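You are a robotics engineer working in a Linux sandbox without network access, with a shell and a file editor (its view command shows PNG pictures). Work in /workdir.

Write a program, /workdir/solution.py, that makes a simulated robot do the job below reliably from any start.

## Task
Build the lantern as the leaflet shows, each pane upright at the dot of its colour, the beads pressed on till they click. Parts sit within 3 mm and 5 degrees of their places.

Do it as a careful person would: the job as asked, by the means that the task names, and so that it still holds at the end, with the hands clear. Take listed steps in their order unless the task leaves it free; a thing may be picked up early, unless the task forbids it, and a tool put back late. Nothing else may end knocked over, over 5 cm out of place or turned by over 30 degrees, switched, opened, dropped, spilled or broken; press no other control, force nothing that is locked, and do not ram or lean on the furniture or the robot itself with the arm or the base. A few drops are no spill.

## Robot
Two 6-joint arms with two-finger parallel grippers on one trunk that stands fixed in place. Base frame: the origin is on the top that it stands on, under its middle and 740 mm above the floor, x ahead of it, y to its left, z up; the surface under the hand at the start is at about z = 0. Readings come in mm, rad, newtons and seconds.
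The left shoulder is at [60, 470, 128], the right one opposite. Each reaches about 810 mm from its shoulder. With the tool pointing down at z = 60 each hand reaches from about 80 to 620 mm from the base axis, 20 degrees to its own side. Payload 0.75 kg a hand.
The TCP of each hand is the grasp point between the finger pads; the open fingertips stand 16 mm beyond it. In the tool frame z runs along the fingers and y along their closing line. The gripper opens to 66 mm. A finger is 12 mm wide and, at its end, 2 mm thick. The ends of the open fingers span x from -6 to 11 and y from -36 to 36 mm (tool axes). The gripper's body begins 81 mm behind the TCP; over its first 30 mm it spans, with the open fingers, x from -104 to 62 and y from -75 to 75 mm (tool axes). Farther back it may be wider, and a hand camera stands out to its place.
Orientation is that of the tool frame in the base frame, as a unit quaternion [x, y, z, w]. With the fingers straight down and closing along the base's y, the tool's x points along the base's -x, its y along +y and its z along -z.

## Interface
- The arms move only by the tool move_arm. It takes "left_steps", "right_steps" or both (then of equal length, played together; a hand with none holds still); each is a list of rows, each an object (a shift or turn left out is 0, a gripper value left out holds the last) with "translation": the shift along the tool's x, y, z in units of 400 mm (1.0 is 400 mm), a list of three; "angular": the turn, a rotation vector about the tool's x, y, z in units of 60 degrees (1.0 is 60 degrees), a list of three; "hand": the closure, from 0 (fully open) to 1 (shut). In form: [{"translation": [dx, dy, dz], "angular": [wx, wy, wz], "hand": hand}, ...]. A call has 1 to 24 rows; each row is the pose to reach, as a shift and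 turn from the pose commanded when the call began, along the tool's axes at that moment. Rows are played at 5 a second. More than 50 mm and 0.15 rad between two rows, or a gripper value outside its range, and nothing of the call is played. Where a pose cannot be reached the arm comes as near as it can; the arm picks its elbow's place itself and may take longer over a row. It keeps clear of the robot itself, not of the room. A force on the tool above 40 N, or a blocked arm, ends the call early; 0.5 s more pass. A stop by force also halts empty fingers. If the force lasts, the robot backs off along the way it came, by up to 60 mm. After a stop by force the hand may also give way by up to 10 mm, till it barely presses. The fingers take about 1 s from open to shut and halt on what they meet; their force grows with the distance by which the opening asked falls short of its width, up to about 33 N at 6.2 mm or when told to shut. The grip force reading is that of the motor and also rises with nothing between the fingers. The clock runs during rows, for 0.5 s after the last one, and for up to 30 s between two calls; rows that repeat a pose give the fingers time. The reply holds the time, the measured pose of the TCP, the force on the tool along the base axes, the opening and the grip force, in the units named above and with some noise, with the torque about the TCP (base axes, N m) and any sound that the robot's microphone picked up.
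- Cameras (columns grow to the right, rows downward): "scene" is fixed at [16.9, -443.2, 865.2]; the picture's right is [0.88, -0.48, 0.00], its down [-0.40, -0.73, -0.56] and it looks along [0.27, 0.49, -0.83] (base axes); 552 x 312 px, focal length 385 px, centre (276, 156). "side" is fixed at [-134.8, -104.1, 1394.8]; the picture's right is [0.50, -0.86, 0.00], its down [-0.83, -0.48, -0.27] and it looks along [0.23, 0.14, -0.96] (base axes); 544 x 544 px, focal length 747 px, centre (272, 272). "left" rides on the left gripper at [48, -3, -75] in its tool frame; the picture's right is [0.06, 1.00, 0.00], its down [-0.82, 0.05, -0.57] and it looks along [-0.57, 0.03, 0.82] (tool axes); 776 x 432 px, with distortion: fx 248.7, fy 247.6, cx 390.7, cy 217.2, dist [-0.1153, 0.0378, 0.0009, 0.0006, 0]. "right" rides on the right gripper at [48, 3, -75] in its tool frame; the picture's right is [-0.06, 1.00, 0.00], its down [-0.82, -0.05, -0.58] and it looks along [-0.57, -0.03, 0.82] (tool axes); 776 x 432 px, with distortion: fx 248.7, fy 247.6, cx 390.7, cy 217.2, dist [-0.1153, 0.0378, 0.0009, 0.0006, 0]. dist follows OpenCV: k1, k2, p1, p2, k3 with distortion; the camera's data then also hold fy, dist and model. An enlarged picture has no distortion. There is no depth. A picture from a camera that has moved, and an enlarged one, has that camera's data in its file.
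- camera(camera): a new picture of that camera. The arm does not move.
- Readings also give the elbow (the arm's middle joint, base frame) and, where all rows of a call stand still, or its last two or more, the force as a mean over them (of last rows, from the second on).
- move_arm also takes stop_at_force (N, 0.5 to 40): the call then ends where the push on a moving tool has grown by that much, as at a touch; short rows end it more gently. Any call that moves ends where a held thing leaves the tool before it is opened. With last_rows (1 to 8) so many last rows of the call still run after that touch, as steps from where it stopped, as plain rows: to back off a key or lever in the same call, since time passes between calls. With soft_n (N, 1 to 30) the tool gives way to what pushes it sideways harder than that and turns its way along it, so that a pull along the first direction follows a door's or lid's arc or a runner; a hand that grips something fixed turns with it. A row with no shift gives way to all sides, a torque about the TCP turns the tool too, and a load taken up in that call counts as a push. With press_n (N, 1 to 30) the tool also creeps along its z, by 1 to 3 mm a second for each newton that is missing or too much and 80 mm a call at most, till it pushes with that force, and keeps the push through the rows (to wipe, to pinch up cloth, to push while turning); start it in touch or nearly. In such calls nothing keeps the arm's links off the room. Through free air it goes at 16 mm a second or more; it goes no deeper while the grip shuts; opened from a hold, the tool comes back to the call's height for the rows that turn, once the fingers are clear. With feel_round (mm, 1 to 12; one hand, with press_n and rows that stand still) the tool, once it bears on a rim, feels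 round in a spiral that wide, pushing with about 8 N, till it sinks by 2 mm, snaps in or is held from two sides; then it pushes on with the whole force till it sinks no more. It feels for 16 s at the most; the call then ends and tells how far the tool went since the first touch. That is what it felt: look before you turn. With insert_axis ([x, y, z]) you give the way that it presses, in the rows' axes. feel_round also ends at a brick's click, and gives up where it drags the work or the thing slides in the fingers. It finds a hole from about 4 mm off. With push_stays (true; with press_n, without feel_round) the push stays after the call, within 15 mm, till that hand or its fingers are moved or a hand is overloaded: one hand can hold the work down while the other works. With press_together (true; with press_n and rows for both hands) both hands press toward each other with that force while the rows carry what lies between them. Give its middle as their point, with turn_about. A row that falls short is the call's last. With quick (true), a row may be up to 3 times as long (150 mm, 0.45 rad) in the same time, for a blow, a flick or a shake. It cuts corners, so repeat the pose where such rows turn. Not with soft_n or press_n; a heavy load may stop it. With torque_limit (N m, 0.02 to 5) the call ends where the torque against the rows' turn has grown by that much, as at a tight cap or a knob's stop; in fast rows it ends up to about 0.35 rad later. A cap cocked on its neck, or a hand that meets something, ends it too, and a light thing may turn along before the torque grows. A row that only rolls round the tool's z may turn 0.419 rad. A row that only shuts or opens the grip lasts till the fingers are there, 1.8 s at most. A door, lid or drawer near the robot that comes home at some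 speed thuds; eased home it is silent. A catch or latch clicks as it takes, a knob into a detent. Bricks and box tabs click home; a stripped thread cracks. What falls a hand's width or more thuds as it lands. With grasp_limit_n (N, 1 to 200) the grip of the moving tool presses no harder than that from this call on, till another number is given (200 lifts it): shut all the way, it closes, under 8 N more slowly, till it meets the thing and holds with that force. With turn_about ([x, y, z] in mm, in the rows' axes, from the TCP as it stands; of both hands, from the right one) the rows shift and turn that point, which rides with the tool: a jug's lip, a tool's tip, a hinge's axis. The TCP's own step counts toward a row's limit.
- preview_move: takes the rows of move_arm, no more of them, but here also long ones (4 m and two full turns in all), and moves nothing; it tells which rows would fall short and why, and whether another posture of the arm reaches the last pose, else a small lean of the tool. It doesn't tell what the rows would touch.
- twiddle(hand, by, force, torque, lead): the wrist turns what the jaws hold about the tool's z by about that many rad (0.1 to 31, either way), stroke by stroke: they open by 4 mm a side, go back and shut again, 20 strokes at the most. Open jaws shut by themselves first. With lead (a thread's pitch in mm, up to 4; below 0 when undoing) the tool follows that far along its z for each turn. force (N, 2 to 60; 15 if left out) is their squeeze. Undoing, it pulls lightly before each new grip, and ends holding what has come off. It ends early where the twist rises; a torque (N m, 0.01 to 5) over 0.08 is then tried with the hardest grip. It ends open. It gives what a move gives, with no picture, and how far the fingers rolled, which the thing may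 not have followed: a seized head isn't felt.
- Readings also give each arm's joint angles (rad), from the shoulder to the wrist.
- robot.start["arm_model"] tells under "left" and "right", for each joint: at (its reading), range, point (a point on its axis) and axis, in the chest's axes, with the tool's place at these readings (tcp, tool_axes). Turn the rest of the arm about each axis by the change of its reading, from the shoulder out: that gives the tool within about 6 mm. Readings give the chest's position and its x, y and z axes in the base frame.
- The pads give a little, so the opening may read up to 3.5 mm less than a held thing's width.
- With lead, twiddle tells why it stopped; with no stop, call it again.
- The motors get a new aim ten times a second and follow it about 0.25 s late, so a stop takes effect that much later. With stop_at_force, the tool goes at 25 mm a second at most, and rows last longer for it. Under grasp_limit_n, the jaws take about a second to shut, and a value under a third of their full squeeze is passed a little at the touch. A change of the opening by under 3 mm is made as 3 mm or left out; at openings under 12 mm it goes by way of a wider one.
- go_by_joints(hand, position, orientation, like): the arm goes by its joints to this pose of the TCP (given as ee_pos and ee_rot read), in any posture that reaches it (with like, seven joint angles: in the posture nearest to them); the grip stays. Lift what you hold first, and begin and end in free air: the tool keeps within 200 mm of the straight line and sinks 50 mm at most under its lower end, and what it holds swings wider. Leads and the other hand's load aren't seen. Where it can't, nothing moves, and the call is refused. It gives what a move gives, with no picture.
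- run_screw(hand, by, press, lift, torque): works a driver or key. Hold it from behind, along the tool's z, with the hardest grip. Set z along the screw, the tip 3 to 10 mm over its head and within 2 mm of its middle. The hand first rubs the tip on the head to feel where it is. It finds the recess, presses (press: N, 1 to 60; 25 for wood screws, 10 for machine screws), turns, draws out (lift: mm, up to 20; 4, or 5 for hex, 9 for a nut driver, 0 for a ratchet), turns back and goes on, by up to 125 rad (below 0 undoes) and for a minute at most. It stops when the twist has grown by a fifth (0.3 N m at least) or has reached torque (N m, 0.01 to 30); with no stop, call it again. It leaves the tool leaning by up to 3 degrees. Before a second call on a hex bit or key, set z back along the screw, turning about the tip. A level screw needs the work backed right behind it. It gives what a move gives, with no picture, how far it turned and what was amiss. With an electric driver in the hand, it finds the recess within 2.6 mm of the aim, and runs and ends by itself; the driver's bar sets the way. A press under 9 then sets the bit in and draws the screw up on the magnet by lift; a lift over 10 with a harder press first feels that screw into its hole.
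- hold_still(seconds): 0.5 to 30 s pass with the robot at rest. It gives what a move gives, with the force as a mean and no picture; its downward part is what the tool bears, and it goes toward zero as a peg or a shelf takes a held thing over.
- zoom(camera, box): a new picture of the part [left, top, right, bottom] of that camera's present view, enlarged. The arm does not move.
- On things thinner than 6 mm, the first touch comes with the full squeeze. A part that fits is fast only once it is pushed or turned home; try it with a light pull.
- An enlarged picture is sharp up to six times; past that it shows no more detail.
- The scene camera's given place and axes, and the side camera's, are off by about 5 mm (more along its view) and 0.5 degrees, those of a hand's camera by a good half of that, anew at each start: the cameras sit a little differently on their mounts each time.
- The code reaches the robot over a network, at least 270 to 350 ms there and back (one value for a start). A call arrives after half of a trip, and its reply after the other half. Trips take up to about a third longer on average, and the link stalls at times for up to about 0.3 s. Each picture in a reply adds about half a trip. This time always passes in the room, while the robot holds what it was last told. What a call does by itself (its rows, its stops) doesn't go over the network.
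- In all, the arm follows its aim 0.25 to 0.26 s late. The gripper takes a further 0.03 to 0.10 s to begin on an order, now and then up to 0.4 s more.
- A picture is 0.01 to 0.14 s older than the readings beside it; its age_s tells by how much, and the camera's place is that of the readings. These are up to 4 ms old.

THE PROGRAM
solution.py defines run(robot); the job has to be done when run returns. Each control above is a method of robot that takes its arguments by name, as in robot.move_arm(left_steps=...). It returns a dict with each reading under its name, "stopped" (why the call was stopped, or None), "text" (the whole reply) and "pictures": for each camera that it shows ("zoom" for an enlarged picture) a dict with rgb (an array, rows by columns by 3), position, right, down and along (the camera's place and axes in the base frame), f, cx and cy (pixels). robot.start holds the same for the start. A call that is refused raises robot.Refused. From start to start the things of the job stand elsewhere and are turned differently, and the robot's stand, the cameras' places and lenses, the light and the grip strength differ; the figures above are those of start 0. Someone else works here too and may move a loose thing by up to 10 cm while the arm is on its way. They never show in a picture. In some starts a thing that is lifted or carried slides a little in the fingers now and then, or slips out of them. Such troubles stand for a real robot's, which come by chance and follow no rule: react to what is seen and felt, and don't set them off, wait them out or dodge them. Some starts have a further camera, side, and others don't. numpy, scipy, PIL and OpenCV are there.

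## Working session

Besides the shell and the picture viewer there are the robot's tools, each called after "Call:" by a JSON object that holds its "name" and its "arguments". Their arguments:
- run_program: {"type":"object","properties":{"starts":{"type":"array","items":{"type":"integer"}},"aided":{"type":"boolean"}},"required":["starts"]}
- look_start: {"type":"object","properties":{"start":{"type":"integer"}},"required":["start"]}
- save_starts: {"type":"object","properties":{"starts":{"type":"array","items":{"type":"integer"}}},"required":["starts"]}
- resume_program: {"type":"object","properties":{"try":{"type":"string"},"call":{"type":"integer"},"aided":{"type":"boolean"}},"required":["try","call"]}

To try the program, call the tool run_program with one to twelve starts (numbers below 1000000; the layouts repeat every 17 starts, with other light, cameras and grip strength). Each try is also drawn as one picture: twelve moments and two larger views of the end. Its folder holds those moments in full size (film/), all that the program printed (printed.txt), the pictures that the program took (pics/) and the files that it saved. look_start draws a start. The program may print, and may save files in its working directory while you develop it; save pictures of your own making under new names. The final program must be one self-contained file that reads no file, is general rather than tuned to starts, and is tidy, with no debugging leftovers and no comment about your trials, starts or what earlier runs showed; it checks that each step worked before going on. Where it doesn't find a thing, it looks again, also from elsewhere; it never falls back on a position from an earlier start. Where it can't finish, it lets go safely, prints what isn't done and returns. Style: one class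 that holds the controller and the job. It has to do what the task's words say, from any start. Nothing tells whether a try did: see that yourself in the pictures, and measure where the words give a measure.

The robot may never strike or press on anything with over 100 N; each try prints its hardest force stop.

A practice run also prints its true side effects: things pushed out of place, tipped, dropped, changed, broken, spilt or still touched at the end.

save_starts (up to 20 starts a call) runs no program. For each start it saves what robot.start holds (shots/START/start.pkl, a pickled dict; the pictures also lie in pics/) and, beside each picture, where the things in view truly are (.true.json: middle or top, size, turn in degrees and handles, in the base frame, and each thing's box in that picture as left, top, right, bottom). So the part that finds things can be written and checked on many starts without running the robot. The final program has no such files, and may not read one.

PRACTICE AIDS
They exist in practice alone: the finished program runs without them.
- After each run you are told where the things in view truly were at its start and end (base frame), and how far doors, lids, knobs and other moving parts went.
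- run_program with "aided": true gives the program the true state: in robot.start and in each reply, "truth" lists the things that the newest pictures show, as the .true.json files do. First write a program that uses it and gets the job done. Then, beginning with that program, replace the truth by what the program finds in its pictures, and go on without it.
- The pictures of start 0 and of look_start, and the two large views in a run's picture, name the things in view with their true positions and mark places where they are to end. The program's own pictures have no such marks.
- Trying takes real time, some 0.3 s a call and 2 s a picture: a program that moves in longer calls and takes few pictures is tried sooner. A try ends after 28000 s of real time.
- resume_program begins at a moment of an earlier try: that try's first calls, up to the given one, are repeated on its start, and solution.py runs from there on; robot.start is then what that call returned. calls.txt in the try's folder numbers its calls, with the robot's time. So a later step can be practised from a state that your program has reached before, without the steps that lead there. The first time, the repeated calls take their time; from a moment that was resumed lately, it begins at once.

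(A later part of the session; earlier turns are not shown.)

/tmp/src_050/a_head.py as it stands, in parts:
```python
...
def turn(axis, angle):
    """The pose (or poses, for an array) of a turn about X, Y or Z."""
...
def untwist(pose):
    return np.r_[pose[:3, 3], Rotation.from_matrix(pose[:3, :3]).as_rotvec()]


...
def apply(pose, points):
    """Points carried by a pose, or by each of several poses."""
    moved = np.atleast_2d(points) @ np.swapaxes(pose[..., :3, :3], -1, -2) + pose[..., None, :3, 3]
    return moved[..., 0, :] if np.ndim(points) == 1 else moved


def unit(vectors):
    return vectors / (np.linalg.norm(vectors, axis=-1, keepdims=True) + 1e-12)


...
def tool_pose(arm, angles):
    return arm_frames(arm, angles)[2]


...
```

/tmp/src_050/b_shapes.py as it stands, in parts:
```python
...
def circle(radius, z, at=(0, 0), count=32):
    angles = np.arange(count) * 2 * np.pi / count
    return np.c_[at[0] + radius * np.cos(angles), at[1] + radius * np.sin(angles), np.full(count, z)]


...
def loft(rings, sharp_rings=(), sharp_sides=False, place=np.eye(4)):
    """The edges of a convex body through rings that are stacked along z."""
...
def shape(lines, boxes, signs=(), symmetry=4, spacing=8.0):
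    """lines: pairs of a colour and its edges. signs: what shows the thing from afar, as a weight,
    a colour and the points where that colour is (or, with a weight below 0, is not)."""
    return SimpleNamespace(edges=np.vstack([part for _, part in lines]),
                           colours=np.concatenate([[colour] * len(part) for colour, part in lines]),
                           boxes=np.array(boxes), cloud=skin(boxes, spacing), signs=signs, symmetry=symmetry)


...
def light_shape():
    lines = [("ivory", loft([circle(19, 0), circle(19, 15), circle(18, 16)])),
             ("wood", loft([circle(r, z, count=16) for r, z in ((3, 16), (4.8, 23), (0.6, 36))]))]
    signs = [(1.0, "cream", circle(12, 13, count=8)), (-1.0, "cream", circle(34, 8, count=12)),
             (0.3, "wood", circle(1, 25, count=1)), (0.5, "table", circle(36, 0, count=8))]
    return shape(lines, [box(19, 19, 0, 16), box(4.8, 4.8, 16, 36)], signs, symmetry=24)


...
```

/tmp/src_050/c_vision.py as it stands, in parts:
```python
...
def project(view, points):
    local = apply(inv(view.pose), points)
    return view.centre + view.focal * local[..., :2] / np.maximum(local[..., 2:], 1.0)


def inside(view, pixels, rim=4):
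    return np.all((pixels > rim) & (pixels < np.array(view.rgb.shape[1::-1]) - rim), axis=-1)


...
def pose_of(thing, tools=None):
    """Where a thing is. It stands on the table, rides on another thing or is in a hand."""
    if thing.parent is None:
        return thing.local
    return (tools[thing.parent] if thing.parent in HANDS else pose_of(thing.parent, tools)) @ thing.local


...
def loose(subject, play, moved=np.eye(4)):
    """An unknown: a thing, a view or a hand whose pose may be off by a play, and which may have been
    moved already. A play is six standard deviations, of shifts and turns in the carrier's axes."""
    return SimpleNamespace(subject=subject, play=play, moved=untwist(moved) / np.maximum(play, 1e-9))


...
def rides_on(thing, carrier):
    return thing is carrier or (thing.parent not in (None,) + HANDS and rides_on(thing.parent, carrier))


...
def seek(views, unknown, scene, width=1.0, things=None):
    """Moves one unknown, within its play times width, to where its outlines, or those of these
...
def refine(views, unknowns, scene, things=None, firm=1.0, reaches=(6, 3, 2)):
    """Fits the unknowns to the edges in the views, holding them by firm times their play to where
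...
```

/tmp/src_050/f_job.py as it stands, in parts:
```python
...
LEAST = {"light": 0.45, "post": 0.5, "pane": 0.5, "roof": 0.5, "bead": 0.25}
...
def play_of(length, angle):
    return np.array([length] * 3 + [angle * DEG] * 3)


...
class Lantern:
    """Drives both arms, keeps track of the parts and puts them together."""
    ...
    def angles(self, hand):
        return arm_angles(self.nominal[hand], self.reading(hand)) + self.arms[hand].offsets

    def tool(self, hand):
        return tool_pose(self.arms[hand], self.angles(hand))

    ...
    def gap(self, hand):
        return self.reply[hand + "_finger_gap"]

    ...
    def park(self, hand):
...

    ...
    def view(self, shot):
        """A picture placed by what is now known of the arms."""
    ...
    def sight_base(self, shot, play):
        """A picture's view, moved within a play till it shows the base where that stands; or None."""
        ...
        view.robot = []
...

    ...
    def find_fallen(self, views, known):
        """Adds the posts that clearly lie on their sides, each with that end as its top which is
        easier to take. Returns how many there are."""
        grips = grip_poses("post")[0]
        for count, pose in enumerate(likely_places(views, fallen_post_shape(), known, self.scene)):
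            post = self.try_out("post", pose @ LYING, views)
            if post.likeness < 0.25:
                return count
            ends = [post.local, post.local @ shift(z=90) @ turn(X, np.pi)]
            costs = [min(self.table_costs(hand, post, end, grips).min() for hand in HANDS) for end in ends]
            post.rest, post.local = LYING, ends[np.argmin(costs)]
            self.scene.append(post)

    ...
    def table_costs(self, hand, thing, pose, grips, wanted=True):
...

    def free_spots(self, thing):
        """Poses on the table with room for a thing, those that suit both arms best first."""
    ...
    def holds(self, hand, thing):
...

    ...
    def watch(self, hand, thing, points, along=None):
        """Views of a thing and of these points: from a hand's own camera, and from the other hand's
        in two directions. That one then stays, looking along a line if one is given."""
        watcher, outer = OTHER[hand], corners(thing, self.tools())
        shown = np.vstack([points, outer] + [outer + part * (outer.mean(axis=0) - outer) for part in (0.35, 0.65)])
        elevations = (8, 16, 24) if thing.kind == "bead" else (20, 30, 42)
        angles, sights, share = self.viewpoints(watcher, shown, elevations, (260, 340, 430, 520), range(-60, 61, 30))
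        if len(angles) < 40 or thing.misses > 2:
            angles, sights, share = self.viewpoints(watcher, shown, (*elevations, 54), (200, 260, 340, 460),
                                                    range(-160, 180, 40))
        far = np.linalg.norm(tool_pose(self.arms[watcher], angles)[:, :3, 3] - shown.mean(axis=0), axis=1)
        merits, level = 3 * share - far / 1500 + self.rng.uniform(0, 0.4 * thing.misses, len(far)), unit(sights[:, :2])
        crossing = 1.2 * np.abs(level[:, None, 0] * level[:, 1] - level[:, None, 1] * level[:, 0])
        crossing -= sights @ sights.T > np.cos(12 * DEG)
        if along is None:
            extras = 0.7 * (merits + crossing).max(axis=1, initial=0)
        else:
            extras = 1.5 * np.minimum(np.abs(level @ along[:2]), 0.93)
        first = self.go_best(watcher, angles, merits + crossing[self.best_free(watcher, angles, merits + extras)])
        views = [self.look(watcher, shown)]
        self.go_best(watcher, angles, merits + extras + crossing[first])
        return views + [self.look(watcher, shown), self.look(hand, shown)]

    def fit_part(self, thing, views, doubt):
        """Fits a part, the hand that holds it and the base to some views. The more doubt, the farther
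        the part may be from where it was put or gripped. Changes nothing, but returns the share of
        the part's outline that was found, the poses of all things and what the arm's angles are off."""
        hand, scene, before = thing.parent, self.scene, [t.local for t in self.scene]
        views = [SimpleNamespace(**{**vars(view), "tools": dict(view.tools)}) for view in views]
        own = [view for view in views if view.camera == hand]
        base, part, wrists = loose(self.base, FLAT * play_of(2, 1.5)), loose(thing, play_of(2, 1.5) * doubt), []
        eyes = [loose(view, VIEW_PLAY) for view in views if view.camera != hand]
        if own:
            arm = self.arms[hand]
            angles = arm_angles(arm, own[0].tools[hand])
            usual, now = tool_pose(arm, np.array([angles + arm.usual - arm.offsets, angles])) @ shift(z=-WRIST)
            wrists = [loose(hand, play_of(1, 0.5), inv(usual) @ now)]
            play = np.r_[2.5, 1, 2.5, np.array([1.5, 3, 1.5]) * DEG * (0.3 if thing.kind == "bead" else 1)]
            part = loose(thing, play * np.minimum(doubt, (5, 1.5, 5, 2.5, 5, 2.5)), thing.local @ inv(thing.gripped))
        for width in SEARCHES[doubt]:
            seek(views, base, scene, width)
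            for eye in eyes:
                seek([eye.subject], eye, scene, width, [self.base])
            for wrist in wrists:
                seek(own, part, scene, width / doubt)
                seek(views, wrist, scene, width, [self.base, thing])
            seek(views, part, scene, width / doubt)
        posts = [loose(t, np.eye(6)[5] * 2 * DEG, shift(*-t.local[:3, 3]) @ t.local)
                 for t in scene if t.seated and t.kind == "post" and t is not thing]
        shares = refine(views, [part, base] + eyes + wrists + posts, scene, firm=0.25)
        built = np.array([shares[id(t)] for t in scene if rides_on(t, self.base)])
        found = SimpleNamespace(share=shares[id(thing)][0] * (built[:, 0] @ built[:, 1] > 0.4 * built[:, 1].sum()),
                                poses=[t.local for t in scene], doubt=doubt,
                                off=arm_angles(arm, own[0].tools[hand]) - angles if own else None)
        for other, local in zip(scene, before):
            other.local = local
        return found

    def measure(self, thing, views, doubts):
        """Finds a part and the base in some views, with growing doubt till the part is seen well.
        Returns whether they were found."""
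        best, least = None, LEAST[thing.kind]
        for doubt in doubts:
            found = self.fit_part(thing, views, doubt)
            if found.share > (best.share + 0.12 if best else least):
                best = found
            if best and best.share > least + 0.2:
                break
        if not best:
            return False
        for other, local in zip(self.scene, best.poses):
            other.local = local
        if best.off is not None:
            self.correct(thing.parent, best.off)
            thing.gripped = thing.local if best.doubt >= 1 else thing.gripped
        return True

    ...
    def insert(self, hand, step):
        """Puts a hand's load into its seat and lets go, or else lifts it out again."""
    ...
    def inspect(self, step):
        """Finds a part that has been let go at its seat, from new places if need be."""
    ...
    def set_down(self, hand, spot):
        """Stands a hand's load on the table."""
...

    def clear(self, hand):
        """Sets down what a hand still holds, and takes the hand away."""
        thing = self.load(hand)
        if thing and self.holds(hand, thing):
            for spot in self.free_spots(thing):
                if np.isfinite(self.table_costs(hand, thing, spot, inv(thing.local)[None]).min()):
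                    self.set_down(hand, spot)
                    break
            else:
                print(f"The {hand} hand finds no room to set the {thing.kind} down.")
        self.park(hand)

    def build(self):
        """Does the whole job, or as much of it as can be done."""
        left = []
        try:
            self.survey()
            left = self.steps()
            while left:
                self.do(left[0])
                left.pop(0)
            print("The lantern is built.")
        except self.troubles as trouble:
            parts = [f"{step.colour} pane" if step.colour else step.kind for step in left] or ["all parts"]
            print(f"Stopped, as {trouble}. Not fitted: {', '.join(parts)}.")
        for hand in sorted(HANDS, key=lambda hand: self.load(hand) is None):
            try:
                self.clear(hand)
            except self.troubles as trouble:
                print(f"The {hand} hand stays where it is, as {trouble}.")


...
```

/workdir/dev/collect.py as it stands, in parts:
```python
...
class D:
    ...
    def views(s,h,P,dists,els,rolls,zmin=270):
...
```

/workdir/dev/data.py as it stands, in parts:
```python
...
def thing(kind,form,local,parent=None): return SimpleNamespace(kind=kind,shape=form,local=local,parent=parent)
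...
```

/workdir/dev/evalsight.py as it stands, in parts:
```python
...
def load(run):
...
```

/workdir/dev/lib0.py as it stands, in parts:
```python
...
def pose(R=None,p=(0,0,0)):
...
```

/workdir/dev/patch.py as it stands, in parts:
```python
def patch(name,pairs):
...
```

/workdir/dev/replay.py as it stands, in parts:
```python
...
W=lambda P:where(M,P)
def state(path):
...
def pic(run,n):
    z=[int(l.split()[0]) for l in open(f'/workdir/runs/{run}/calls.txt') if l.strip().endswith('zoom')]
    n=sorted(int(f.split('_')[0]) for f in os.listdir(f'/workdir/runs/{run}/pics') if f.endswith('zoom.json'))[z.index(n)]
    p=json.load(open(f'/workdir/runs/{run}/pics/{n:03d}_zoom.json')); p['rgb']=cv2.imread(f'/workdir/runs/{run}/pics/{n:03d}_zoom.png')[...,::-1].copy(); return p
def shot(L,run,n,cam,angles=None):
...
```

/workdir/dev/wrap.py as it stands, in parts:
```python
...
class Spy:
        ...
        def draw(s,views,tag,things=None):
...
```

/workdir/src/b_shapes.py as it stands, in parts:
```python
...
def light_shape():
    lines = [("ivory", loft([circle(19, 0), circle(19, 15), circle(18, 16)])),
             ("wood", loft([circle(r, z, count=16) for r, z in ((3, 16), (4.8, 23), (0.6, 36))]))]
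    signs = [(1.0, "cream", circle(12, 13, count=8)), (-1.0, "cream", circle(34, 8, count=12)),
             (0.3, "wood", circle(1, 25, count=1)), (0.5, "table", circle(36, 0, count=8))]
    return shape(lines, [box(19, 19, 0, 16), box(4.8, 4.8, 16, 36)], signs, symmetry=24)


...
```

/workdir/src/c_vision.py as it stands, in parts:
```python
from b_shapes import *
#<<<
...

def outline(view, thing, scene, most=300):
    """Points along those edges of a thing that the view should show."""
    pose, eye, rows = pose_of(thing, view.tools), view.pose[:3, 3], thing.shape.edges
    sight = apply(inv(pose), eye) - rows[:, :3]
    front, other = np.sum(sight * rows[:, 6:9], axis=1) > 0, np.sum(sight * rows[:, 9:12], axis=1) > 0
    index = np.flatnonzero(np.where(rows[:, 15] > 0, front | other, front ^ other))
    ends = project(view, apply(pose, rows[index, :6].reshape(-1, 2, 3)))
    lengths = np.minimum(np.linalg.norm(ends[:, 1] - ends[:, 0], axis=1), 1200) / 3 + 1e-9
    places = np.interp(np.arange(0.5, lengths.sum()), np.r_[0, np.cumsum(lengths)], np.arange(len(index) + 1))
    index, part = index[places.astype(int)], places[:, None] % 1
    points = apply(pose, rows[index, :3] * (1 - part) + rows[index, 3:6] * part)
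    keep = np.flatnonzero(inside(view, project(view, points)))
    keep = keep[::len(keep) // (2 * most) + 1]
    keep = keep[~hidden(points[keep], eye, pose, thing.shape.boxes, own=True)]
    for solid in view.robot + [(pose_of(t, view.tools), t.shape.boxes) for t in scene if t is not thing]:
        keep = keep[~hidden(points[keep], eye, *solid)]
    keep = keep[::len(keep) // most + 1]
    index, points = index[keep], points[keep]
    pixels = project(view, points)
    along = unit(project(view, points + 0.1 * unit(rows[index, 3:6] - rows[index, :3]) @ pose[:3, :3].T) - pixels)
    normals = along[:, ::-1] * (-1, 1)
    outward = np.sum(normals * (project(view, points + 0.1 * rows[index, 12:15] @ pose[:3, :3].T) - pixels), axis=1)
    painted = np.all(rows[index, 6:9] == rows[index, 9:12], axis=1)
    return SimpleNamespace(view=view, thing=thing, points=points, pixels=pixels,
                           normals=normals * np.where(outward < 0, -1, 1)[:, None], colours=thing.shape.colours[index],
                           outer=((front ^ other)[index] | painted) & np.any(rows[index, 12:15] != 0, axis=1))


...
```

View /workdir/m1.png

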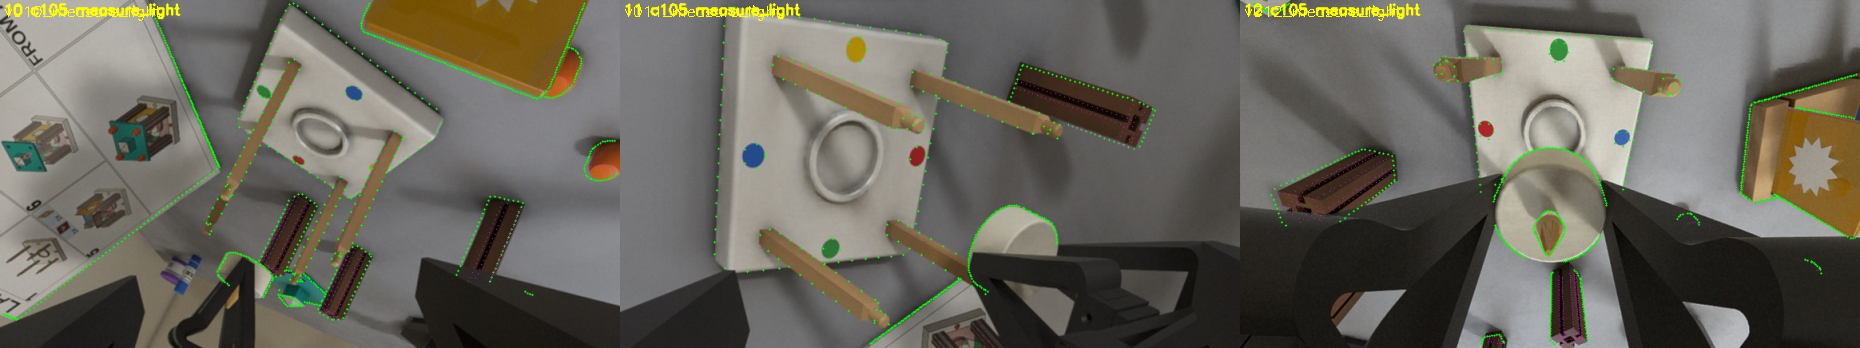

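```bash
cd /workdir; cat src/d_calib.py; for r in runs/050_*; do echo "$(basename $r) $(dev/lg $(basename $r) 'calibrate' 250 | tail -1 | sed -E 's/.*\} //') | $(dev/lg $(basename $r) measure 250 | head -2 | sed -E 's/.*wr (\[[^]]*\]).* (ba[0-9]+).*/\1 \2/' | tr '\n' ' ')"; done
```

```text
from c_vision import *
#<<<

# ---------------------------------------------------------------- calibration
# An arm's errors: six angle offsets, a twist of its foot and a twist of its camera's mount.

ERROR_PLAY = np.array([0.02, 0.015, 0.015, 0.05, 0.05, 0.05] + [5.0] * 3 + [0.012] * 3 + [4.0] * 3 + [0.006] * 3)


def corrected_arm(nominal, errors):
    return SimpleNamespace(root=nominal.root @ twist(errors[6:12]), links=nominal.links,
                           offsets=errors[:6], usual=errors[:6],
                           low=nominal.low + errors[:6], high=nominal.high + errors[:6],
                           camera=nominal.camera @ twist(errors[12:]))


def solve_errors(nominal, sightings, base_pose):
    """The errors of both arms and the base's pose that best explain how the base was seen. A
    sighting is a hand, its angles as read and the base's pose in its camera. Also returns by how
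    many mm each sighting is missed."""
    marks = np.vstack([oblong(60, 60, DECK), oblong(PITCH, PITCH, ROD_TIP)])
    hands = np.array([hand for hand, _, _ in sightings])
    angles = np.array([read for _, read, _ in sightings])
    seen = apply(np.array([pose for _, _, pose in sightings]), marks)

    def unpack(x):
        errors = {hand: six * ERROR_PLAY for hand, six in zip(HANDS, x[3:].reshape(2, -1))}
        return errors, base_pose @ shift(*x[:2] * 50) @ turn(Z, x[2] * 0.3)

    def misses(x):
        errors, base = unpack(x)
        expected = np.zeros_like(seen)
        for hand in HANDS:
            arm, rows = corrected_arm(nominal[hand], errors[hand]), hands == hand
            expected[rows] = apply(inv(tool_pose(arm, angles[rows] + arm.offsets) @ arm.camera) @ base, marks)
        return (expected - seen) * (1, 1, 0.4)

    x = np.zeros(3 + 2 * len(ERROR_PLAY))
    for loss, scale in (("linear", 1.0), ("cauchy", 3.0)):
        x = least_squares(lambda v: np.r_[misses(v).ravel() / 0.25, v], x, loss=loss, f_scale=scale, max_nfev=25).x
    return *unpack(x), np.sqrt(np.mean(np.sum(misses(x) ** 2, axis=2), axis=1))
050_start100 [0.39 0.24 0.16 0.33 0.37 0.29 0.2 0.51 0.26 0.31 0.21 0.27 0.24 0.2 0.52 0.41] | [-0.1 -0.1 0.5] ba74 [0. -0. -0.] ba79 
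050_start101 [0.31 0.36 0.46 0.14 0.22 0.21 0.61 0.17 0.4 0.25 0.43 0.43 0.16 0.71 0.36 0.27] | [0.3 -0.2 -0.2] ba72 [-0. -0.3 0.1] ba71 
050_start102 [0.79 0.39 0.64 0.51 0.65 0.55 0.24 0.25 0.2 0.11 0.49 0.17] | [2.6 -1.1 1. ] ba75 [0.2 0.3 -0. ] ba49 
050_start103 [0.53 0.27 0.49 0.3 0.4 0.32 0.34 0.31 0.43 0.39 0.32 0.34 0.37 0.5 0.22 0.36] | [0.2 0.3 0.1] ba76 [0.2 0.2 0.2] ba86 
050_start104 [0.32 0.25 0.19 0.16 0.21 0.22 0.22 0.57 0.4 0.47 0.14 0.4 0.73 0.31 0.51] | [0.4 -0.6 -0.4] ba76 [0.2 -0.1 -0.1] ba78 
050_start105 [0.09 0.15 0.18 0.18 0.41 0.33 0.26 0.2 0.13 0.14 0.36 0.35 0.36 0.2 0.3 0.12] | [0.4 -0. -0.1] ba79 [-0.1 0.1 -0.1] ba74 
050_start106 [0.38 0.82 0.38 0.43 0.45 0.39 0.59 0.19 0.28 0.63 0.78 0.36 0.46] | [0.2 0.7 -0.4] ba74 [0. -0.5 0.3] ba74 
050_start107 [0.12 0.21 0.26 0.27 0.31 0.54 0.28 0.32 0.13 0.33 0.48 0.71 0.19 0.55 0.36 0.66] | [-0.3 -0.2 0.1] ba80 [0.2 -0.1 -0.2] ba75 
050_start108 [0.47 0.4 0.3 0.55 0.86 0.31 0.65 0.45 0.25 0.33 0.88 0.43 0.62 0.29 0.36 0.27] | [0.6 -0.3 0.2] ba81 [-0.1 0.8 -0.3] ba75 
050_start97 [0.38 0.29 0.14 0.29 0.27 0.32 0.17 0.55 0.15 0.14 0.21 0.22 0.17 0.24 0.17 0.39] | [-0.3 -0.2 0.4] ba82 [0.1 0.2 -0.5] ba84 
050_start98 [0.2 0.26 0.33 0.24 0.22 0.1 0.2 0.38 0.28 0.48 0.16 0.34 0.44 0.15 0.27 0.38] | 74 NOTE move_arm stopped in row 21 (left hand): the force on the tool passed its limit at 60 N (the readings are from after the stop); the commanded pose is now the measured one ['stopped in row 21 (left hand): the force on the tool passed its limit  94 NOTE move_arm stopped in row 21 (left hand): the force on the tool passed its limit at 53 N (the readings are from after the stop); the commanded pose is now the measured one ['stopped in row 21 (left hand): the force on the tool passed its limit  
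050_start99 [0.33 0.17 0.25 0.25 0.28 0.24 0.34 0.33 0.45 0.37 0.29 0.36 1.36 0.25 0.67] | [0.1 -0.6 0.1] ba76 [0.3 -0.1 0.1] ba76 
```

```bash
cd /workdir; cat dev/evalfar.py; ls dev
```

```text
import sys; sys.path.insert(0,'/workdir/dev')
from evalsight import *
import re
KN={'battery tea light':'light','cap bead':'bead','grooved post':'post','lantern base':'base','lantern roof':'roof','slotted block':'block'}
def truth(S):
    t=open('/workdir/truth_all.txt').read().split('--- ')[1+S%17]; out=[]
    for m in re.finditer(r'   (.*?) (\[.*?\]) \[.*?\] (\S+)',t):
        if m[1] in KN: k=KN[m[1]]; out.append(new_thing(k,SHAPES[k](),shift(*eval(m[2])[:2])@turn(Z,float(m[3])*DEG)))
    return out
def placed(L,S):
    T=truth(S); b=next(t for t in T if t.kind=='base')
    m=min((L.base.local@turn(Z,i*QUARTER)@inv(b.local) for i in range(4)),key=lambda m:-np.trace(m[:3,:3]))
    for t in T: t.local=m@t.local
    return T
def table_err(v,w):
    pts=np.array([(x,y,0.) for x in (100,250,400) for y in (-300,-100,100,300)]); px=project(w,pts); ok=inside(w,px)
    rays=np.c_[(px-v.centre)/v.focal,np.ones(len(px))]@v.pose[:3,:3].T; hit=v.pose[:3,3]-rays*(v.pose[2,3]/rays[:,2:])
    return (hit-pts)[ok,:2]
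def true_views(L,S,shots):
    T=placed(L,S); out=[]
    for s in shots:
        w=L.view(s)
        for p in (play_of(4,1),play_of(2,.5),play_of(1,.2)): g=seek([w],loose(w,p),T,things=T)
        refine([w],[loose(w,play_of(3,1))],T,T); out.append((w,g))
    return out
if __name__=='__main__':
  for run in sys.argv[1:]:
    S=int(run.split('start')[1]); L0=state(f'{run}/ck_*survey*'); L,shots=load(run); L.arms=L0.arms; L.base=L0.base
    print(run,W(L.base.local))
    for h in HANDS:
        print('  ',h,'close',np.round([s.angles[h][:3] for s in shots[7:] if s.camera==h and s.picture['f']>300],1).tolist())
    whole=[s for s in shots[1:] if s.picture['f']<300]
    for s,(w,g) in zip(whole,true_views(L,S,whole)):
        v=L.view(s); e=table_err(v,w)
        print('  ',s.camera[0],np.round(s.angles[s.camera],1),f'gain {g:.2f} mean',e.mean(axis=0).round(1),'max',np.linalg.norm(e,axis=1).max().round(1),W(inv(v.pose)@w.pose))
__pycache__
assemble.py
cal1.py
cal2.py
cal3.py
cal4.py
collect.py
data.py
drop.py
dry.py
evalcal.py
evalfar.py
evalfit.py
evalsight.py
evalstock.py
fake.py
fallen.py
lb
lg
lib0.py
meas1.py
meas2.py
mem.sh
noway.py
patch.py
plan.py
plot.py
replay.py
rs
simcal.py
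slid.py
stat_bead.py
stat_bead2.py
stat_enter.py
stat_light.py
stat_slide.py
stub.py
t13.py
t54.py
t64.py
t64b.py
traces.py
vis0.py
wrap.py
```

```bash
cd /workdir; cat dev/evalsight.py | head -30; cat > /tmp/c102.py <<'E'
import sys; sys.path.insert(0,'/workdir/dev')
from evalsight import *
run=sys.argv[1]
L,shots=load(run); L0=state(f'{run}/ck_*survey*')
close=[s for s in shots[7:] if s.picture['f']>300 or 0]
print(len(shots),len(close))
L.arms=L0.arms; L.base=L0.base; L.scene=[L.base]
ims=[]
for i,s in enumerate(close):
    v0=L.view(s); v=L.sight_base(s,play_of(4,1)); w=L.view(s); w.robot=[]
    for p in (play_of(8,3),play_of(4,1),play_of(2,.5)): g=seek([w],loose(w,p),L.scene,things=L.scene)
    sh=refine([w],[loose(w,play_of(12,6))],L.scene,L.scene)[id(L.base)]
    print(i,s.camera[0],np.round(s.angles[s.camera],1),'ok' if v else 'no',f'{g:.2f} {sh[0]:.2f}/{sh[1]}',W(inv(v0.pose)@w.pose), 'd',round(np.linalg.norm(w.pose[:3,3]-L.base.local[:3,3])))
    if s.camera=='left': ims.append(cv2.resize(draw(w,[L.base]),None,fx=.6,fy=.6,interpolation=cv2.INTER_AREA))
for h in HANDS: print(h,np.degrees(L.arms[h].offsets), W(inv(L0.nominal[h].root)@L.arms[h].root), W(inv(L0.nominal[h].camera)@L.arms[h].camera))
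ims+=[0*ims[0]]*(8-len(ims))
cv2.imwrite('/workdir/m1.png',np.vstack([np.hstack(ims[:4]),np.hstack(ims[4:8])]))
E
OMP_NUM_THREADS=1 python3 /tmp/c102.py 050_start102
```

```text
import sys; sys.path.insert(0,'/workdir/dev')
from replay import *
from fake import Fake
def pics(run):
    for f in sorted(glob.glob(f'/workdir/runs/{run}/pics/*.json')):
        p=json.load(open(f)); p['rgb']=cv2.imread(f[:-4]+'png')[...,::-1].copy(); yield os.path.basename(f)[:-5],p
def load(run):
    S=int(run.split('start')[1]); it=pics(run); start={}
    for _ in range(4):
        n,p=next(it)
        if n.startswith('000'): start[n[4:]]=p
    L=state(f'{run}/ck_*survey*') if glob.glob(f'/workdir/runs/{run}/ck_*survey*') else None
    if L is None:
        F=Fake.__new__(Fake); F.start=pickle.load(open(f'/workdir/shots/{S}/start.pkl','rb')); L=Lantern(F)
    L.arms={h:corrected_arm(L.nominal[h],0*ERROR_PLAY) for h in HANDS}
    park={h:arm_angles(L.arms[h],shift(290,L.arms[h].root[1,3],350)@turn(Y,np.pi)) for h in HANDS}
    shots=[]; hand='left'
    for n,p in pics(run):
        if n.startswith('000'): continue
        if len(shots) and np.allclose(p['position'],start['scene']['position'],atol=1): break
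        k=len(shots); 
        if k==0: shots.append(SimpleNamespace(camera='scene',picture=p,gaps=dict(left=66,right=66),angles=park)); continue
        best=None
        for h in HANDS:
            a=arm_angles(L.nominal[h],camera_pose(p)@inv(L.nominal[h].camera))
            if np.isfinite(a).all():
                c=comfort(L.arms[h],a[None])[0]; 
        h='left' if k<4 else 'right' if k<7 else 'left' if k<17 else 'right'
        shots.append(SimpleNamespace(camera=h,picture=p,gaps=dict(left=66,right=66),angles={**park,h:arm_angles(L.nominal[h],camera_pose(p)@inv(L.nominal[h].camera))}))
        if k==26: break
27 16
0 l [-0.6  1.4 -1.2 -0.5  1.5 -1.8] ok 0.79 0.87/235 (-0.6 0.6 -1.4|0.0 -0.0 0.3) d 446
1 l [-1.2  1.7 -1.4  0.2  1.4  0.5] ok 0.73 0.86/132 (0.7 0.4 0.2|0.1 -0.1 -0.2) d 431
2 l [-1.5  1.  -0.6  0.6  2.   1.1] ok 0.74 0.87/220 (3.4 0.3 0.1|0.0 -0.4 -0.4) d 434
3 l [-0.8  1.1 -0.6  0.   1.5  1.3] ok 0.71 0.65/254 (8.8 4.5 -2.6|0.9 -1.0 -0.4) d 455
4 l [-1.9  1.7 -1.4  0.9  1.7  1.5] ok 0.77 0.91/233 (1.9 0.2 1.5|0.1 -0.6 -0.5) d 521
5 l [-0.9  2.  -1.9 -0.5  0.5 -1. ] ok 0.58 0.68/139 (2.3 -1.9 -1.1|0.2 -0.7 -0.2) d 436
6 l [-0.1  1.9 -1.7 -1.2  1.2 -0.7] ok 0.54 0.62/236 (3.7 1.1 -2.2|0.2 -0.5 0.0) d 536
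7 l [-1.6  2.2 -1.8  0.4  0.8  2. ] ok 0.73 0.90/142 (-0.0 1.7 2.8|0.1 -0.1 0.2) d 524
8 r [ 0.8  1.2 -0.9  0.5  1.5  2. ] ok 0.79 0.91/211 (0.5 -0.3 0.1|0.0 -0.1 0.0) d 441
9 r [ 1.2  1.1 -0.6 -0.2  1.7 -1.5] ok 0.79 0.90/242 (0.1 -0.5 0.3|-0.1 -0.0 -0.0) d 441
10 r [ 1.5  1.6 -1.6 -1.1  0.8 -0.3] ok 0.77 0.87/180 (0.7 1.4 -0.1|0.1 -0.1 -0.2) d 439
11 r [ 1.   2.  -1.8 -0.1  0.5  2.1] ok 0.73 0.92/237 (0.2 -0.5 0.2|-0.1 -0.0 -0.1) d 537
12 r [ 0.6  2.1 -2.1  1.3  0.8  0.1] ok 0.79 0.90/159 (-7.2 -0.7 -4.3|-0.2 0.8 0.1) d 527
13 r [-0.1  2.  -1.7  0.9  1.2  1.9] ok 0.75 0.95/132 (0.1 0.6 -0.4|0.1 0.0 -0.0) d 648
14 r [ 1.4  1.6 -1.2  0.2  1.4  2.9] ok 0.76 0.88/148 (2.6 -0.6 -3.3|-0.1 -0.5 0.0) d 538
15 r [ 1.8  1.3 -1.1 -0.8  1.6 -1.6] ok 0.72 0.90/221 (0.4 -0.6 -0.7|-0.1 -0.1 0.0) d 535
left [ 0.93  0.74 -0.12 -3.55  2.6  -2.03] (1.4 4.3 7.7|0.5 1.1 0.3) (1.7 1.1 5.4|0.3 -0.0 -0.1)
right [ 0.38 -0.42  0.35  0.1  -0.43  0.75] (-1.4 -4.3 0.9|-0.1 -0.0 0.1) (-5.0 -2.3 -4.4|-0.1 0.1 0.1)
```

View /workdir/m1.png

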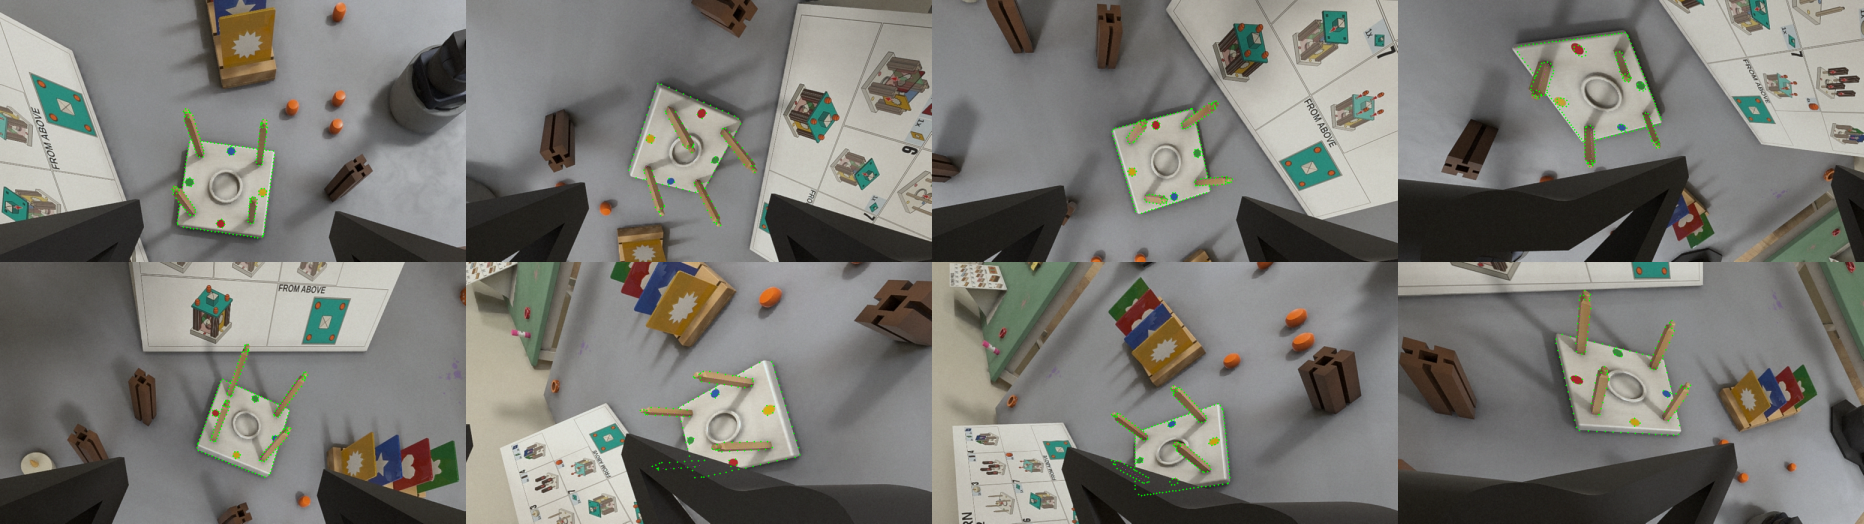

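```bash
cd /workdir; cat > /tmp/c102b.py <<'E'
import sys,re,inspect,textwrap; sys.path.insert(0,'/workdir/dev')
from replay import *
src=textwrap.dedent(inspect.getsource(Lantern.fit_part))
def variant(s):
    ns=dict(vars(M)); s=s.replace('poses=[t','built=built[:,0]@built[:,1]/built[:,1].sum(),rel=inv(self.base.local)@pose_of(thing,views[-1].tools),views=views,poses=[t'); exec(s,ns); return ns['fit_part']
V={'now':src,'w2':src.replace('loose(hand, play_of(1, 0.5)','loose(hand, play_of(2.5, 0.8)'),
   'w3':src.replace('loose(hand, play_of(1, 0.5)','loose(hand, play_of(3, 1.2)').replace('firm=0.25)','firm=0.25,reaches=(12,6,3,2))')}
V={k:variant(v) for k,v in V.items()}
for run in sys.argv[1:]:
    L=state(sorted(glob.glob(f'/workdir/runs/{run}/ck_*lined*'))[0].split('runs/')[1]); hand=L.lined[0]; t=L.load(hand)
    z=[int(l.split()[0]) for l in open(f'/workdir/runs/{run}/calls.txt') if l.strip().endswith('zoom')]; z=[k for k in z if k>L.calls][:4]
    for a,b in (z[:2],z[2:]):
        own=shot(L,run,b,hand); views=[L.view(shot(L,run,a,OTHER[hand],{hand:own.angles[hand]})),L.view(own)]
        for k,f in V.items():
            for d in (0.25,1):
                r=f(L,t,views,d); print(run[-3:],b,k,d,f'{r.share:.2f} {r.built:.2f}',W(r.rel),np.degrees(r.off))
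E
OMP_NUM_THREADS=1 python3 /tmp/c102b.py 050_start102 050_start105 050_start99
```

```text
102 109 now 0.25 0.76 0.49 (2.4 -2.6 36.6|-0.3 0.3 150.0) [-0.02  0.01 -0.14  0.16 -0.16 -0.09]
102 109 now 1 0.83 0.51 (2.5 -2.8 36.1|-0.4 1.0 150.2) [-0.    0.04 -0.09  0.17 -0.2  -0.22]
102 109 w2 0.25 0.73 0.83 (2.0 -2.6 37.3|0.2 -1.2 150.4) [ 0.27 -0.65  1.23 -0.66  1.41  0.16]
102 109 w2 1 0.84 0.86 (2.0 -2.5 36.9|-0.2 -0.2 150.4) [ 0.29 -0.61  1.26 -0.66  1.48  0.17]
102 109 w3 0.25 0.74 0.83 (2.0 -2.6 37.3|0.2 -1.2 150.4) [ 0.3  -0.71  1.36 -0.68  1.48  0.19]
102 109 w3 1 0.82 0.85 (2.0 -2.5 36.9|-0.2 -0.2 150.4) [ 0.32 -0.67  1.38 -0.67  1.55  0.21]
102 124 now 0.25 0.68 0.49 (1.2 0.6 29.4|-0.6 -0.6 150.1) [-0.02 -0.04 -0.11  0.08 -0.35 -0.18]
102 124 now 1 0.86 0.44 (2.2 1.0 28.2|-0.9 0.0 150.1) [ 0.01 -0.05 -0.07  0.08 -0.11 -0.16]
102 124 w2 0.25 0.69 0.76 (1.0 0.6 29.7|0.0 -2.0 150.4) [ 0.31 -0.68  1.12 -0.81  1.02  0.25]
102 124 w2 1 0.90 0.82 (1.5 1.3 29.4|-0.6 -0.9 150.4) [ 0.3  -0.66  1.32 -0.71  1.43  0.2 ]
102 124 w3 0.25 0.70 0.77 (1.1 0.6 29.7|0.1 -2.0 150.4) [ 0.37 -0.73  1.21 -0.91  1.07  0.35]
102 124 w3 1 0.89 0.82 (1.4 1.4 29.4|-0.6 -0.9 150.4) [ 0.34 -0.72  1.44 -0.74  1.51  0.25]
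105 90 now 0.25 0.61 0.78 (2.8 -1.6 36.3|-0.2 -0.0 14.8) [ 0.    0.02  0.01  0.03 -0.    0.06]
105 90 now 1 0.91 0.77 (2.1 -0.7 36.1|-0.1 0.3 14.8) [ 0.01  0.   -0.01  0.01 -0.04  0.04]
105 90 w2 0.25 0.62 0.78 (2.8 -1.6 36.4|-0.2 -0.0 14.8) [-0.04  0.03 -0.02  0.08 -0.02 -0.01]
105 90 w2 1 0.91 0.78 (2.1 -0.7 36.1|-0.0 0.3 14.8) [-0.04  0.02 -0.05  0.07 -0.07 -0.03]
105 90 w3 0.25 0.61 0.79 (2.8 -1.6 36.5|-0.1 -0.0 14.8) [-0.06  0.04  0.    0.14  0.03 -0.03]
105 90 w3 1 0.91 0.77 (2.1 -0.7 36.1|-0.0 0.3 14.8) [-0.04  0.02 -0.05  0.08 -0.06 -0.03]
105 102 now 0.25 0.63 0.76 (-0.3 -0.7 32.2|-0.0 0.3 15.3) [-0.01  0.02 -0.04  0.03 -0.06  0.03]
105 102 now 1 0.93 0.75 (-0.9 0.3 32.0|0.4 0.5 15.2) [-0.01  0.01 -0.04  0.02 -0.06 -0.01]
105 102 w2 0.25 0.64 0.77 (-0.3 -0.6 32.3|0.0 0.3 15.3) [-0.07  0.06 -0.09  0.12 -0.07 -0.06]
105 102 w2 1 0.92 0.76 (-0.9 0.3 32.0|0.5 0.5 15.2) [-0.07  0.04 -0.1   0.1  -0.1  -0.12]
105 102 w3 0.25 0.65 0.78 (-0.2 -0.5 32.4|0.0 0.3 15.3) [-0.08  0.07 -0.09  0.15 -0.07 -0.04]
105 102 w3 1 0.92 0.76 (-0.8 0.3 32.0|0.5 0.5 15.2) [-0.08  0.05 -0.13  0.14 -0.13 -0.14]
t99 87 now 0.25 0.71 0.73 (0.6 0.0 35.5|-0.4 -0.1 90.0) [ 0.03 -0.2   0.29 -0.03  0.26  0.06]
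t99 87 now 1 0.76 0.75 (0.6 -0.1 35.4|-0.4 0.3 90.0) [ 0.03 -0.17  0.3  -0.04  0.3   0.07]
t99 87 w2 0.25 0.72 0.74 (0.6 0.0 35.5|-0.4 -0.1 90.0) [ 0.05 -0.24  0.36 -0.04  0.28  0.15]
t99 87 w2 1 0.77 0.76 (0.5 -0.1 35.5|-0.3 0.3 90.0) [ 0.06 -0.19  0.37 -0.05  0.35  0.17]
t99 87 w3 0.25 0.72 0.74 (0.6 0.0 35.5|-0.4 -0.1 90.0) [ 0.06 -0.25  0.37 -0.04  0.27  0.19]
t99 87 w3 1 0.76 0.76 (0.5 -0.1 35.4|-0.3 0.3 90.0) [ 0.07 -0.19  0.36 -0.05  0.32  0.18]
t99 101 now 0.25 0.56 0.82 (0.3 0.8 21.5|-0.1 0.1 90.1) [ 0.03 -0.19  0.37  0.02  0.36  0.03]
t99 101 now 1 0.68 0.81 (0.2 0.5 20.5|-0.0 0.7 90.0) [ 0.03 -0.19  0.36  0.01  0.33  0.03]
t99 101 w2 0.25 0.56 0.81 (0.3 0.8 21.6|-0.1 0.1 90.0) [ 0.05 -0.26  0.53  0.01  0.47  0.14]
t99 101 w2 1 0.64 0.80 (0.3 0.8 21.4|0.2 0.4 90.0) [ 0.06 -0.26  0.55 -0.01  0.52  0.12]
t99 101 w3 0.25 0.56 0.81 (0.3 0.8 21.6|-0.1 0.1 90.0) [ 0.07 -0.27  0.55 -0.    0.48  0.17]
t99 101 w3 1 0.68 0.80 (0.1 0.4 20.5|0.0 0.6 89.9) [ 0.06 -0.28  0.55 -0.    0.47  0.17]
```

```bash
cd /workdir; cat dev/patch.py; cat > /tmp/p1.py <<'E'
import sys; sys.path.insert(0,'/workdir/dev')
from patch import patch
patch('c_vision',[
('''def outline(view, thing, scene, most=300):''','''def thinned(items, most):
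    return items[np.linspace(0, len(items) - 1, min(len(items), most)).astype(int)]


def outline(view, thing, scene, most=300):'''),
('''    keep = np.flatnonzero(inside(view, project(view, points)))
    keep = keep[::len(keep) // (2 * most) + 1]
''','''    keep = thinned(np.flatnonzero(inside(view, project(view, points))), 3 * most // 2)
'''),
('''    keep = keep[::len(keep) // most + 1]
''','''    keep = thinned(keep, 3 * most // 4)
''')])
patch('b_shapes',[('loft([circle(19, 0), circle(19, 15), circle(18, 16)])','loft([circle(r, z) for r, z in ((18.7, 0), (19.4, 0.7), (19.4, 15), (18.4, 16))])')])
patch('f_job',[
('if post.likeness < 0.25:','if post.likeness < 0.36:'),
('loose(hand, play_of(1, 0.5), inv(usual) @ now)','loose(hand, play_of(2.3, 0.75), inv(usual) @ now)'),
('''        found = SimpleNamespace(share=shares[id(thing)][0] * (built[:, 0] @ built[:, 1] > 0.4 * built[:, 1].sum()),
                                poses=[t.local for t in scene], doubt=doubt,
''','''        found = SimpleNamespace(share=shares[id(thing)][0] * (built[:, 0] @ built[:, 1] > 0.4 * built[:, 1].sum()),
                                count=shares[id(thing)][1], poses=[t.local for t in scene], doubt=doubt,
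'''),
(('''        Returns whether they were found."""
        best, least = None''','''        if not best:
            return False
        for other, local in zip(self.scene, best.poses)'''),'''        What a wider fit hides of the part counts as not found. Returns whether they were found."""
        best, least, count = None, LEAST[thing.kind], 1
        for doubt in doubts:
            found = self.fit_part(thing, views, doubt)
            count = max(found.count, 0.9 * count)
            found.share *= found.count / count
            if found.share > (best.share + 0.12 if best else least):
                best = found
            if best and best.share > least + (0.2 if doubt >= 1 else 0.4):
                break
'''),
('''        if along is None:
            extras = 0.7 * (merits + crossing).max(axis=1, initial=0)
        else:
            extras = 1.5 * np.minimum(np.abs(level @ along[:2]), 0.93)
''','''        own = unit(outer.mean(axis=0) - (self.tool(hand) @ self.arms[hand].camera)[:3, 3])
        extras = 2 * np.minimum(np.linalg.norm(np.cross(sights, own), axis=1), 0.7)
        if along is None:
            extras += 0.7 * (merits + crossing).max(axis=1, initial=0)
        else:
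            extras += 1.5 * np.minimum(np.abs(level @ along[:2]), 0.93)
'''),
('''        in two directions. That one then stays, looking along a line if one is given."""''','''        in two directions. That one then stays, looking across the first one's line of sight, and
        along a line if one is given."""'''),
])
E
python3 /tmp/p1.py; grep -n "def measure" -A24 src/f_job.py; dev/lg 050_start103 "RAISE|close_on|measure" 170 | tail -8
```

```text
def patch(name,pairs):
    p=f'/workdir/src/{name}.py'; s=open(p).read()
    for a,b in pairs:
        if isinstance(a,tuple):
            assert s.count(a[0])==1,(name,a); i=s.index(a[0]); s=s[:i]+b+s[s.index(a[1],i):]; continue
        assert s.count(a)==1,(name,s.count(a),a)
        s=s.replace(a,b)
    open(p,'w').write(s)
810:    def measure(self, thing, views, doubts):
811-        """Finds a part and the base in some views, with growing doubt till the part is seen well.
812-        What a wider fit hides of the part counts as not found. Returns whether they were found."""
813-        best, least, count = None, LEAST[thing.kind], 1
814-        for doubt in doubts:
815-            found = self.fit_part(thing, views, doubt)
816-            count = max(found.count, 0.9 * count)
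817-            found.share *= found.count / count
818-            if found.share > (best.share + 0.12 if best else least):
819-                best = found
820-            if best and best.share > least + (0.2 if doubt >= 1 else 0.4):
821-                break
822-        if not best:
823-            return False
824-        for other, local in zip(self.scene, best.poses):
825-            other.local = local
826-        if best.off is not None:
827-            self.correct(thing.parent, best.off)
828-            thing.gripped = thing.local if best.doubt >= 1 else thing.gripped
829-        return True
830-
831-    def marks(self):
832-        """Points that show where the base is."""
833-        return apply(self.base.local, np.vstack([oblong(PITCH, PITCH, ROD_TIP), oblong(50, 50, DECK)]))
834-
1239 measure True part (0 0 0|0 0 0) base (-0.1 -0.1 0|0 0 0) wr [0.1 -0.1 -0.1] S60 ba25/128 pa0/30 ro68/263 po85/55 po93/88 be38/92 be60/71 [0, -0.6, 0, 0]
1252 measure True part (0 -0.1 -1.1|0 0 0) base (0 -0.2 0|0 0 0) wr [-0.1 -0.1 -0. ] S55 0.25:26/1:55 ba24/117 pa0/30 ro67/259 po89/56 po93/87 be38/90 be55/70 [0, -0.6, 0
1263 measure True part (-0.1 0 -0.1|0 0 0) base (0 0 0|0 0 0) wr [0.1 0.1 0.1] S58 ba27/118 pa0/30 ro67/259 po87/56 po92/85 be40/91 be58/67 [0, -0.6, 0, 0]
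1275 measure True part (0.1 0 0|0 0 0) base (0.1 -0.1 0|0 0 0) wr [0. 0. 0.1] S58 ba25/115 pa0/31 ro67/255 po87/55 po93/87 be39/89 be58/68 [0, -0.6, 0, 0]
1284 measure True part (0 0 0|0 0 0) base (0.1 -0.1 0|0 0 0) wr [-0.1 -0. 0. ] S59 ba24/116 pa0/31 ro67/257 po89/56 po91/89 be40/86 be59/71 [0, -0.6, 0, 0]
1294 measure True part (-3.3 0.3 -5.8|0 -0.4 0) base (0.2 -0.1 0|0 0 0) wr [-0.1 0.2 -0.1] S53 0.25:26/1:20/5:53 ba31/92 pa0/30 ro64/245 po86/59 po90/86 be34/106 be53/69 
1296 RAISE in advance RuntimeError("the bead can't be brought to its place as it is held")
1314 RAISE in advance RuntimeError("the bead can't be brought to its place as it is held")
```

```bash
cd /workdir; cat > /tmp/p2.py <<'E'
import sys; sys.path.insert(0,'/workdir/dev')
from patch import patch
patch('f_job',[
(('''    def clear(self, hand):''','''    def build(self):'''),'''    def clear(self, hand):
        """Sets down what a hand still holds, if need be as it hangs in the fingers, and takes the hand away."""
        thing = self.load(hand)
        if thing and self.holds(hand, thing):
            hanging = turn(Y, np.pi) @ thing.local
            hanging[2, 3] -= min(apply(hanging, thing.shape.cloud)[:, 2].min(), -19)
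            spots = (spot for thing.rest in (thing.rest, hanging) for spot in self.free_spots(thing)
                     if np.isfinite(self.table_costs(hand, thing, spot, inv(thing.local)[None]).min()))
            if (spot := next(spots, None)) is None:
                raise RuntimeError(f"there is no room to set the {thing.kind} down")
            self.set_down(hand, spot)
        self.park(hand)

''')])
E
python3 /tmp/p2.py; cat > /tmp/tclear.py <<'E'
import sys; sys.path.insert(0,'/workdir/dev')
from replay import *
L=state('050_start103/ck_*recovered*'); hand='right'; thing=L.load(hand); print(W(thing.local),L.gap(hand),L.holds(hand,thing))
L.set_down=lambda h,s:print('set',W(s),L.table_costs(h,thing,s,inv(thing.local)[None]).min()); L.park=lambda h:0
t=time.time(); L.clear(hand); print(time.time()-t)
E
python3 /tmp/tclear.py
cat > /tmp/reg.py <<'E'
import sys,re,os,copy
sys.path.insert(0,'/workdir/dev')
if sys.argv[1]=='old':
    import importlib; sys.path.insert(0,'/tmp/src_050'); import f_job
from replay import *
print(M.__file__,file=sys.stderr); out={}
rf=M.refine
def refine(*a,**k): r=rf(*a,**k); fits.append(r); return r
M.refine=refine
for run in sys.argv[2:]:
  zs=[int(l.split()[0]) for l in open(f'/workdir/runs/{run}/calls.txt') if l.strip().endswith('zoom')]
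  for ck in sorted(glob.glob(f'/workdir/runs/{run}/ck_*lined*'))[:16]:
    L=state(ck.split('runs/')[1]); hand=L.lined[0]; t=L.load(hand)
    if t.kind=='light': t.shape=light_shape()
    z=[k for k in zs if k>L.calls][:2]
    if len(z)<2 or z[1]!=z[0]+1 or z[0]>L.calls+4: continue
    own=shot(L,run,z[1],hand); views=[L.view(shot(L,run,z[0],OTHER[hand],{hand:own.angles[hand]})),L.view(own)]
    fits=[]; fp=L.fit_part; R=[]
    L.fit_part=lambda *a:(R.append(fp(*a)),R[-1])[1]
    ok=L.measure(t,views,(0.25,1,5)); i=next((i for i,r in enumerate(R) if r.poses[0] is L.scene[0].local),0); sh=fits[i]
    b=np.array([sh[id(x)] for x in L.scene if rides_on(x,L.base)])
    rel=inv(L.base.local@L.lined[1])@tool_pose(L.arms[hand],own.angles[hand]+L.arms[hand].offsets)@t.local
    out[run,L.calls]=(t.kind,ok,R[i].doubt,sh[id(t)][0],b[:,0]@b[:,1]/b[:,1].sum(),untwist(rel))
pickle.dump(out,open(f'/tmp/reg_{sys.argv[1]}.pkl','wb'))
E
R="050_start97 050_start99 050_start100 050_start102 050_start103 050_start104 050_start105 050_start106 050_start108"; export OMP_NUM_THREADS=1; ls /tmp/src_050; (timeout 560 python3 /tmp/reg.py old $R & timeout 560 python3 /tmp/reg.py new $R; wait)
```

```text
(-5.4 1.6 8.5|89.8 155.4 1.1) 14.0 True
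set (145.4 1.6 10.5|-0.8 -0.6 60.1) 6.268257474881381
1.035919189453125
__pycache__
a_head.py
b_shapes.py
c_vision.py
d_calib.py
e_body.py
f_job.py/workdir/src/f_job.py
/tmp/src_050/f_job.py
```

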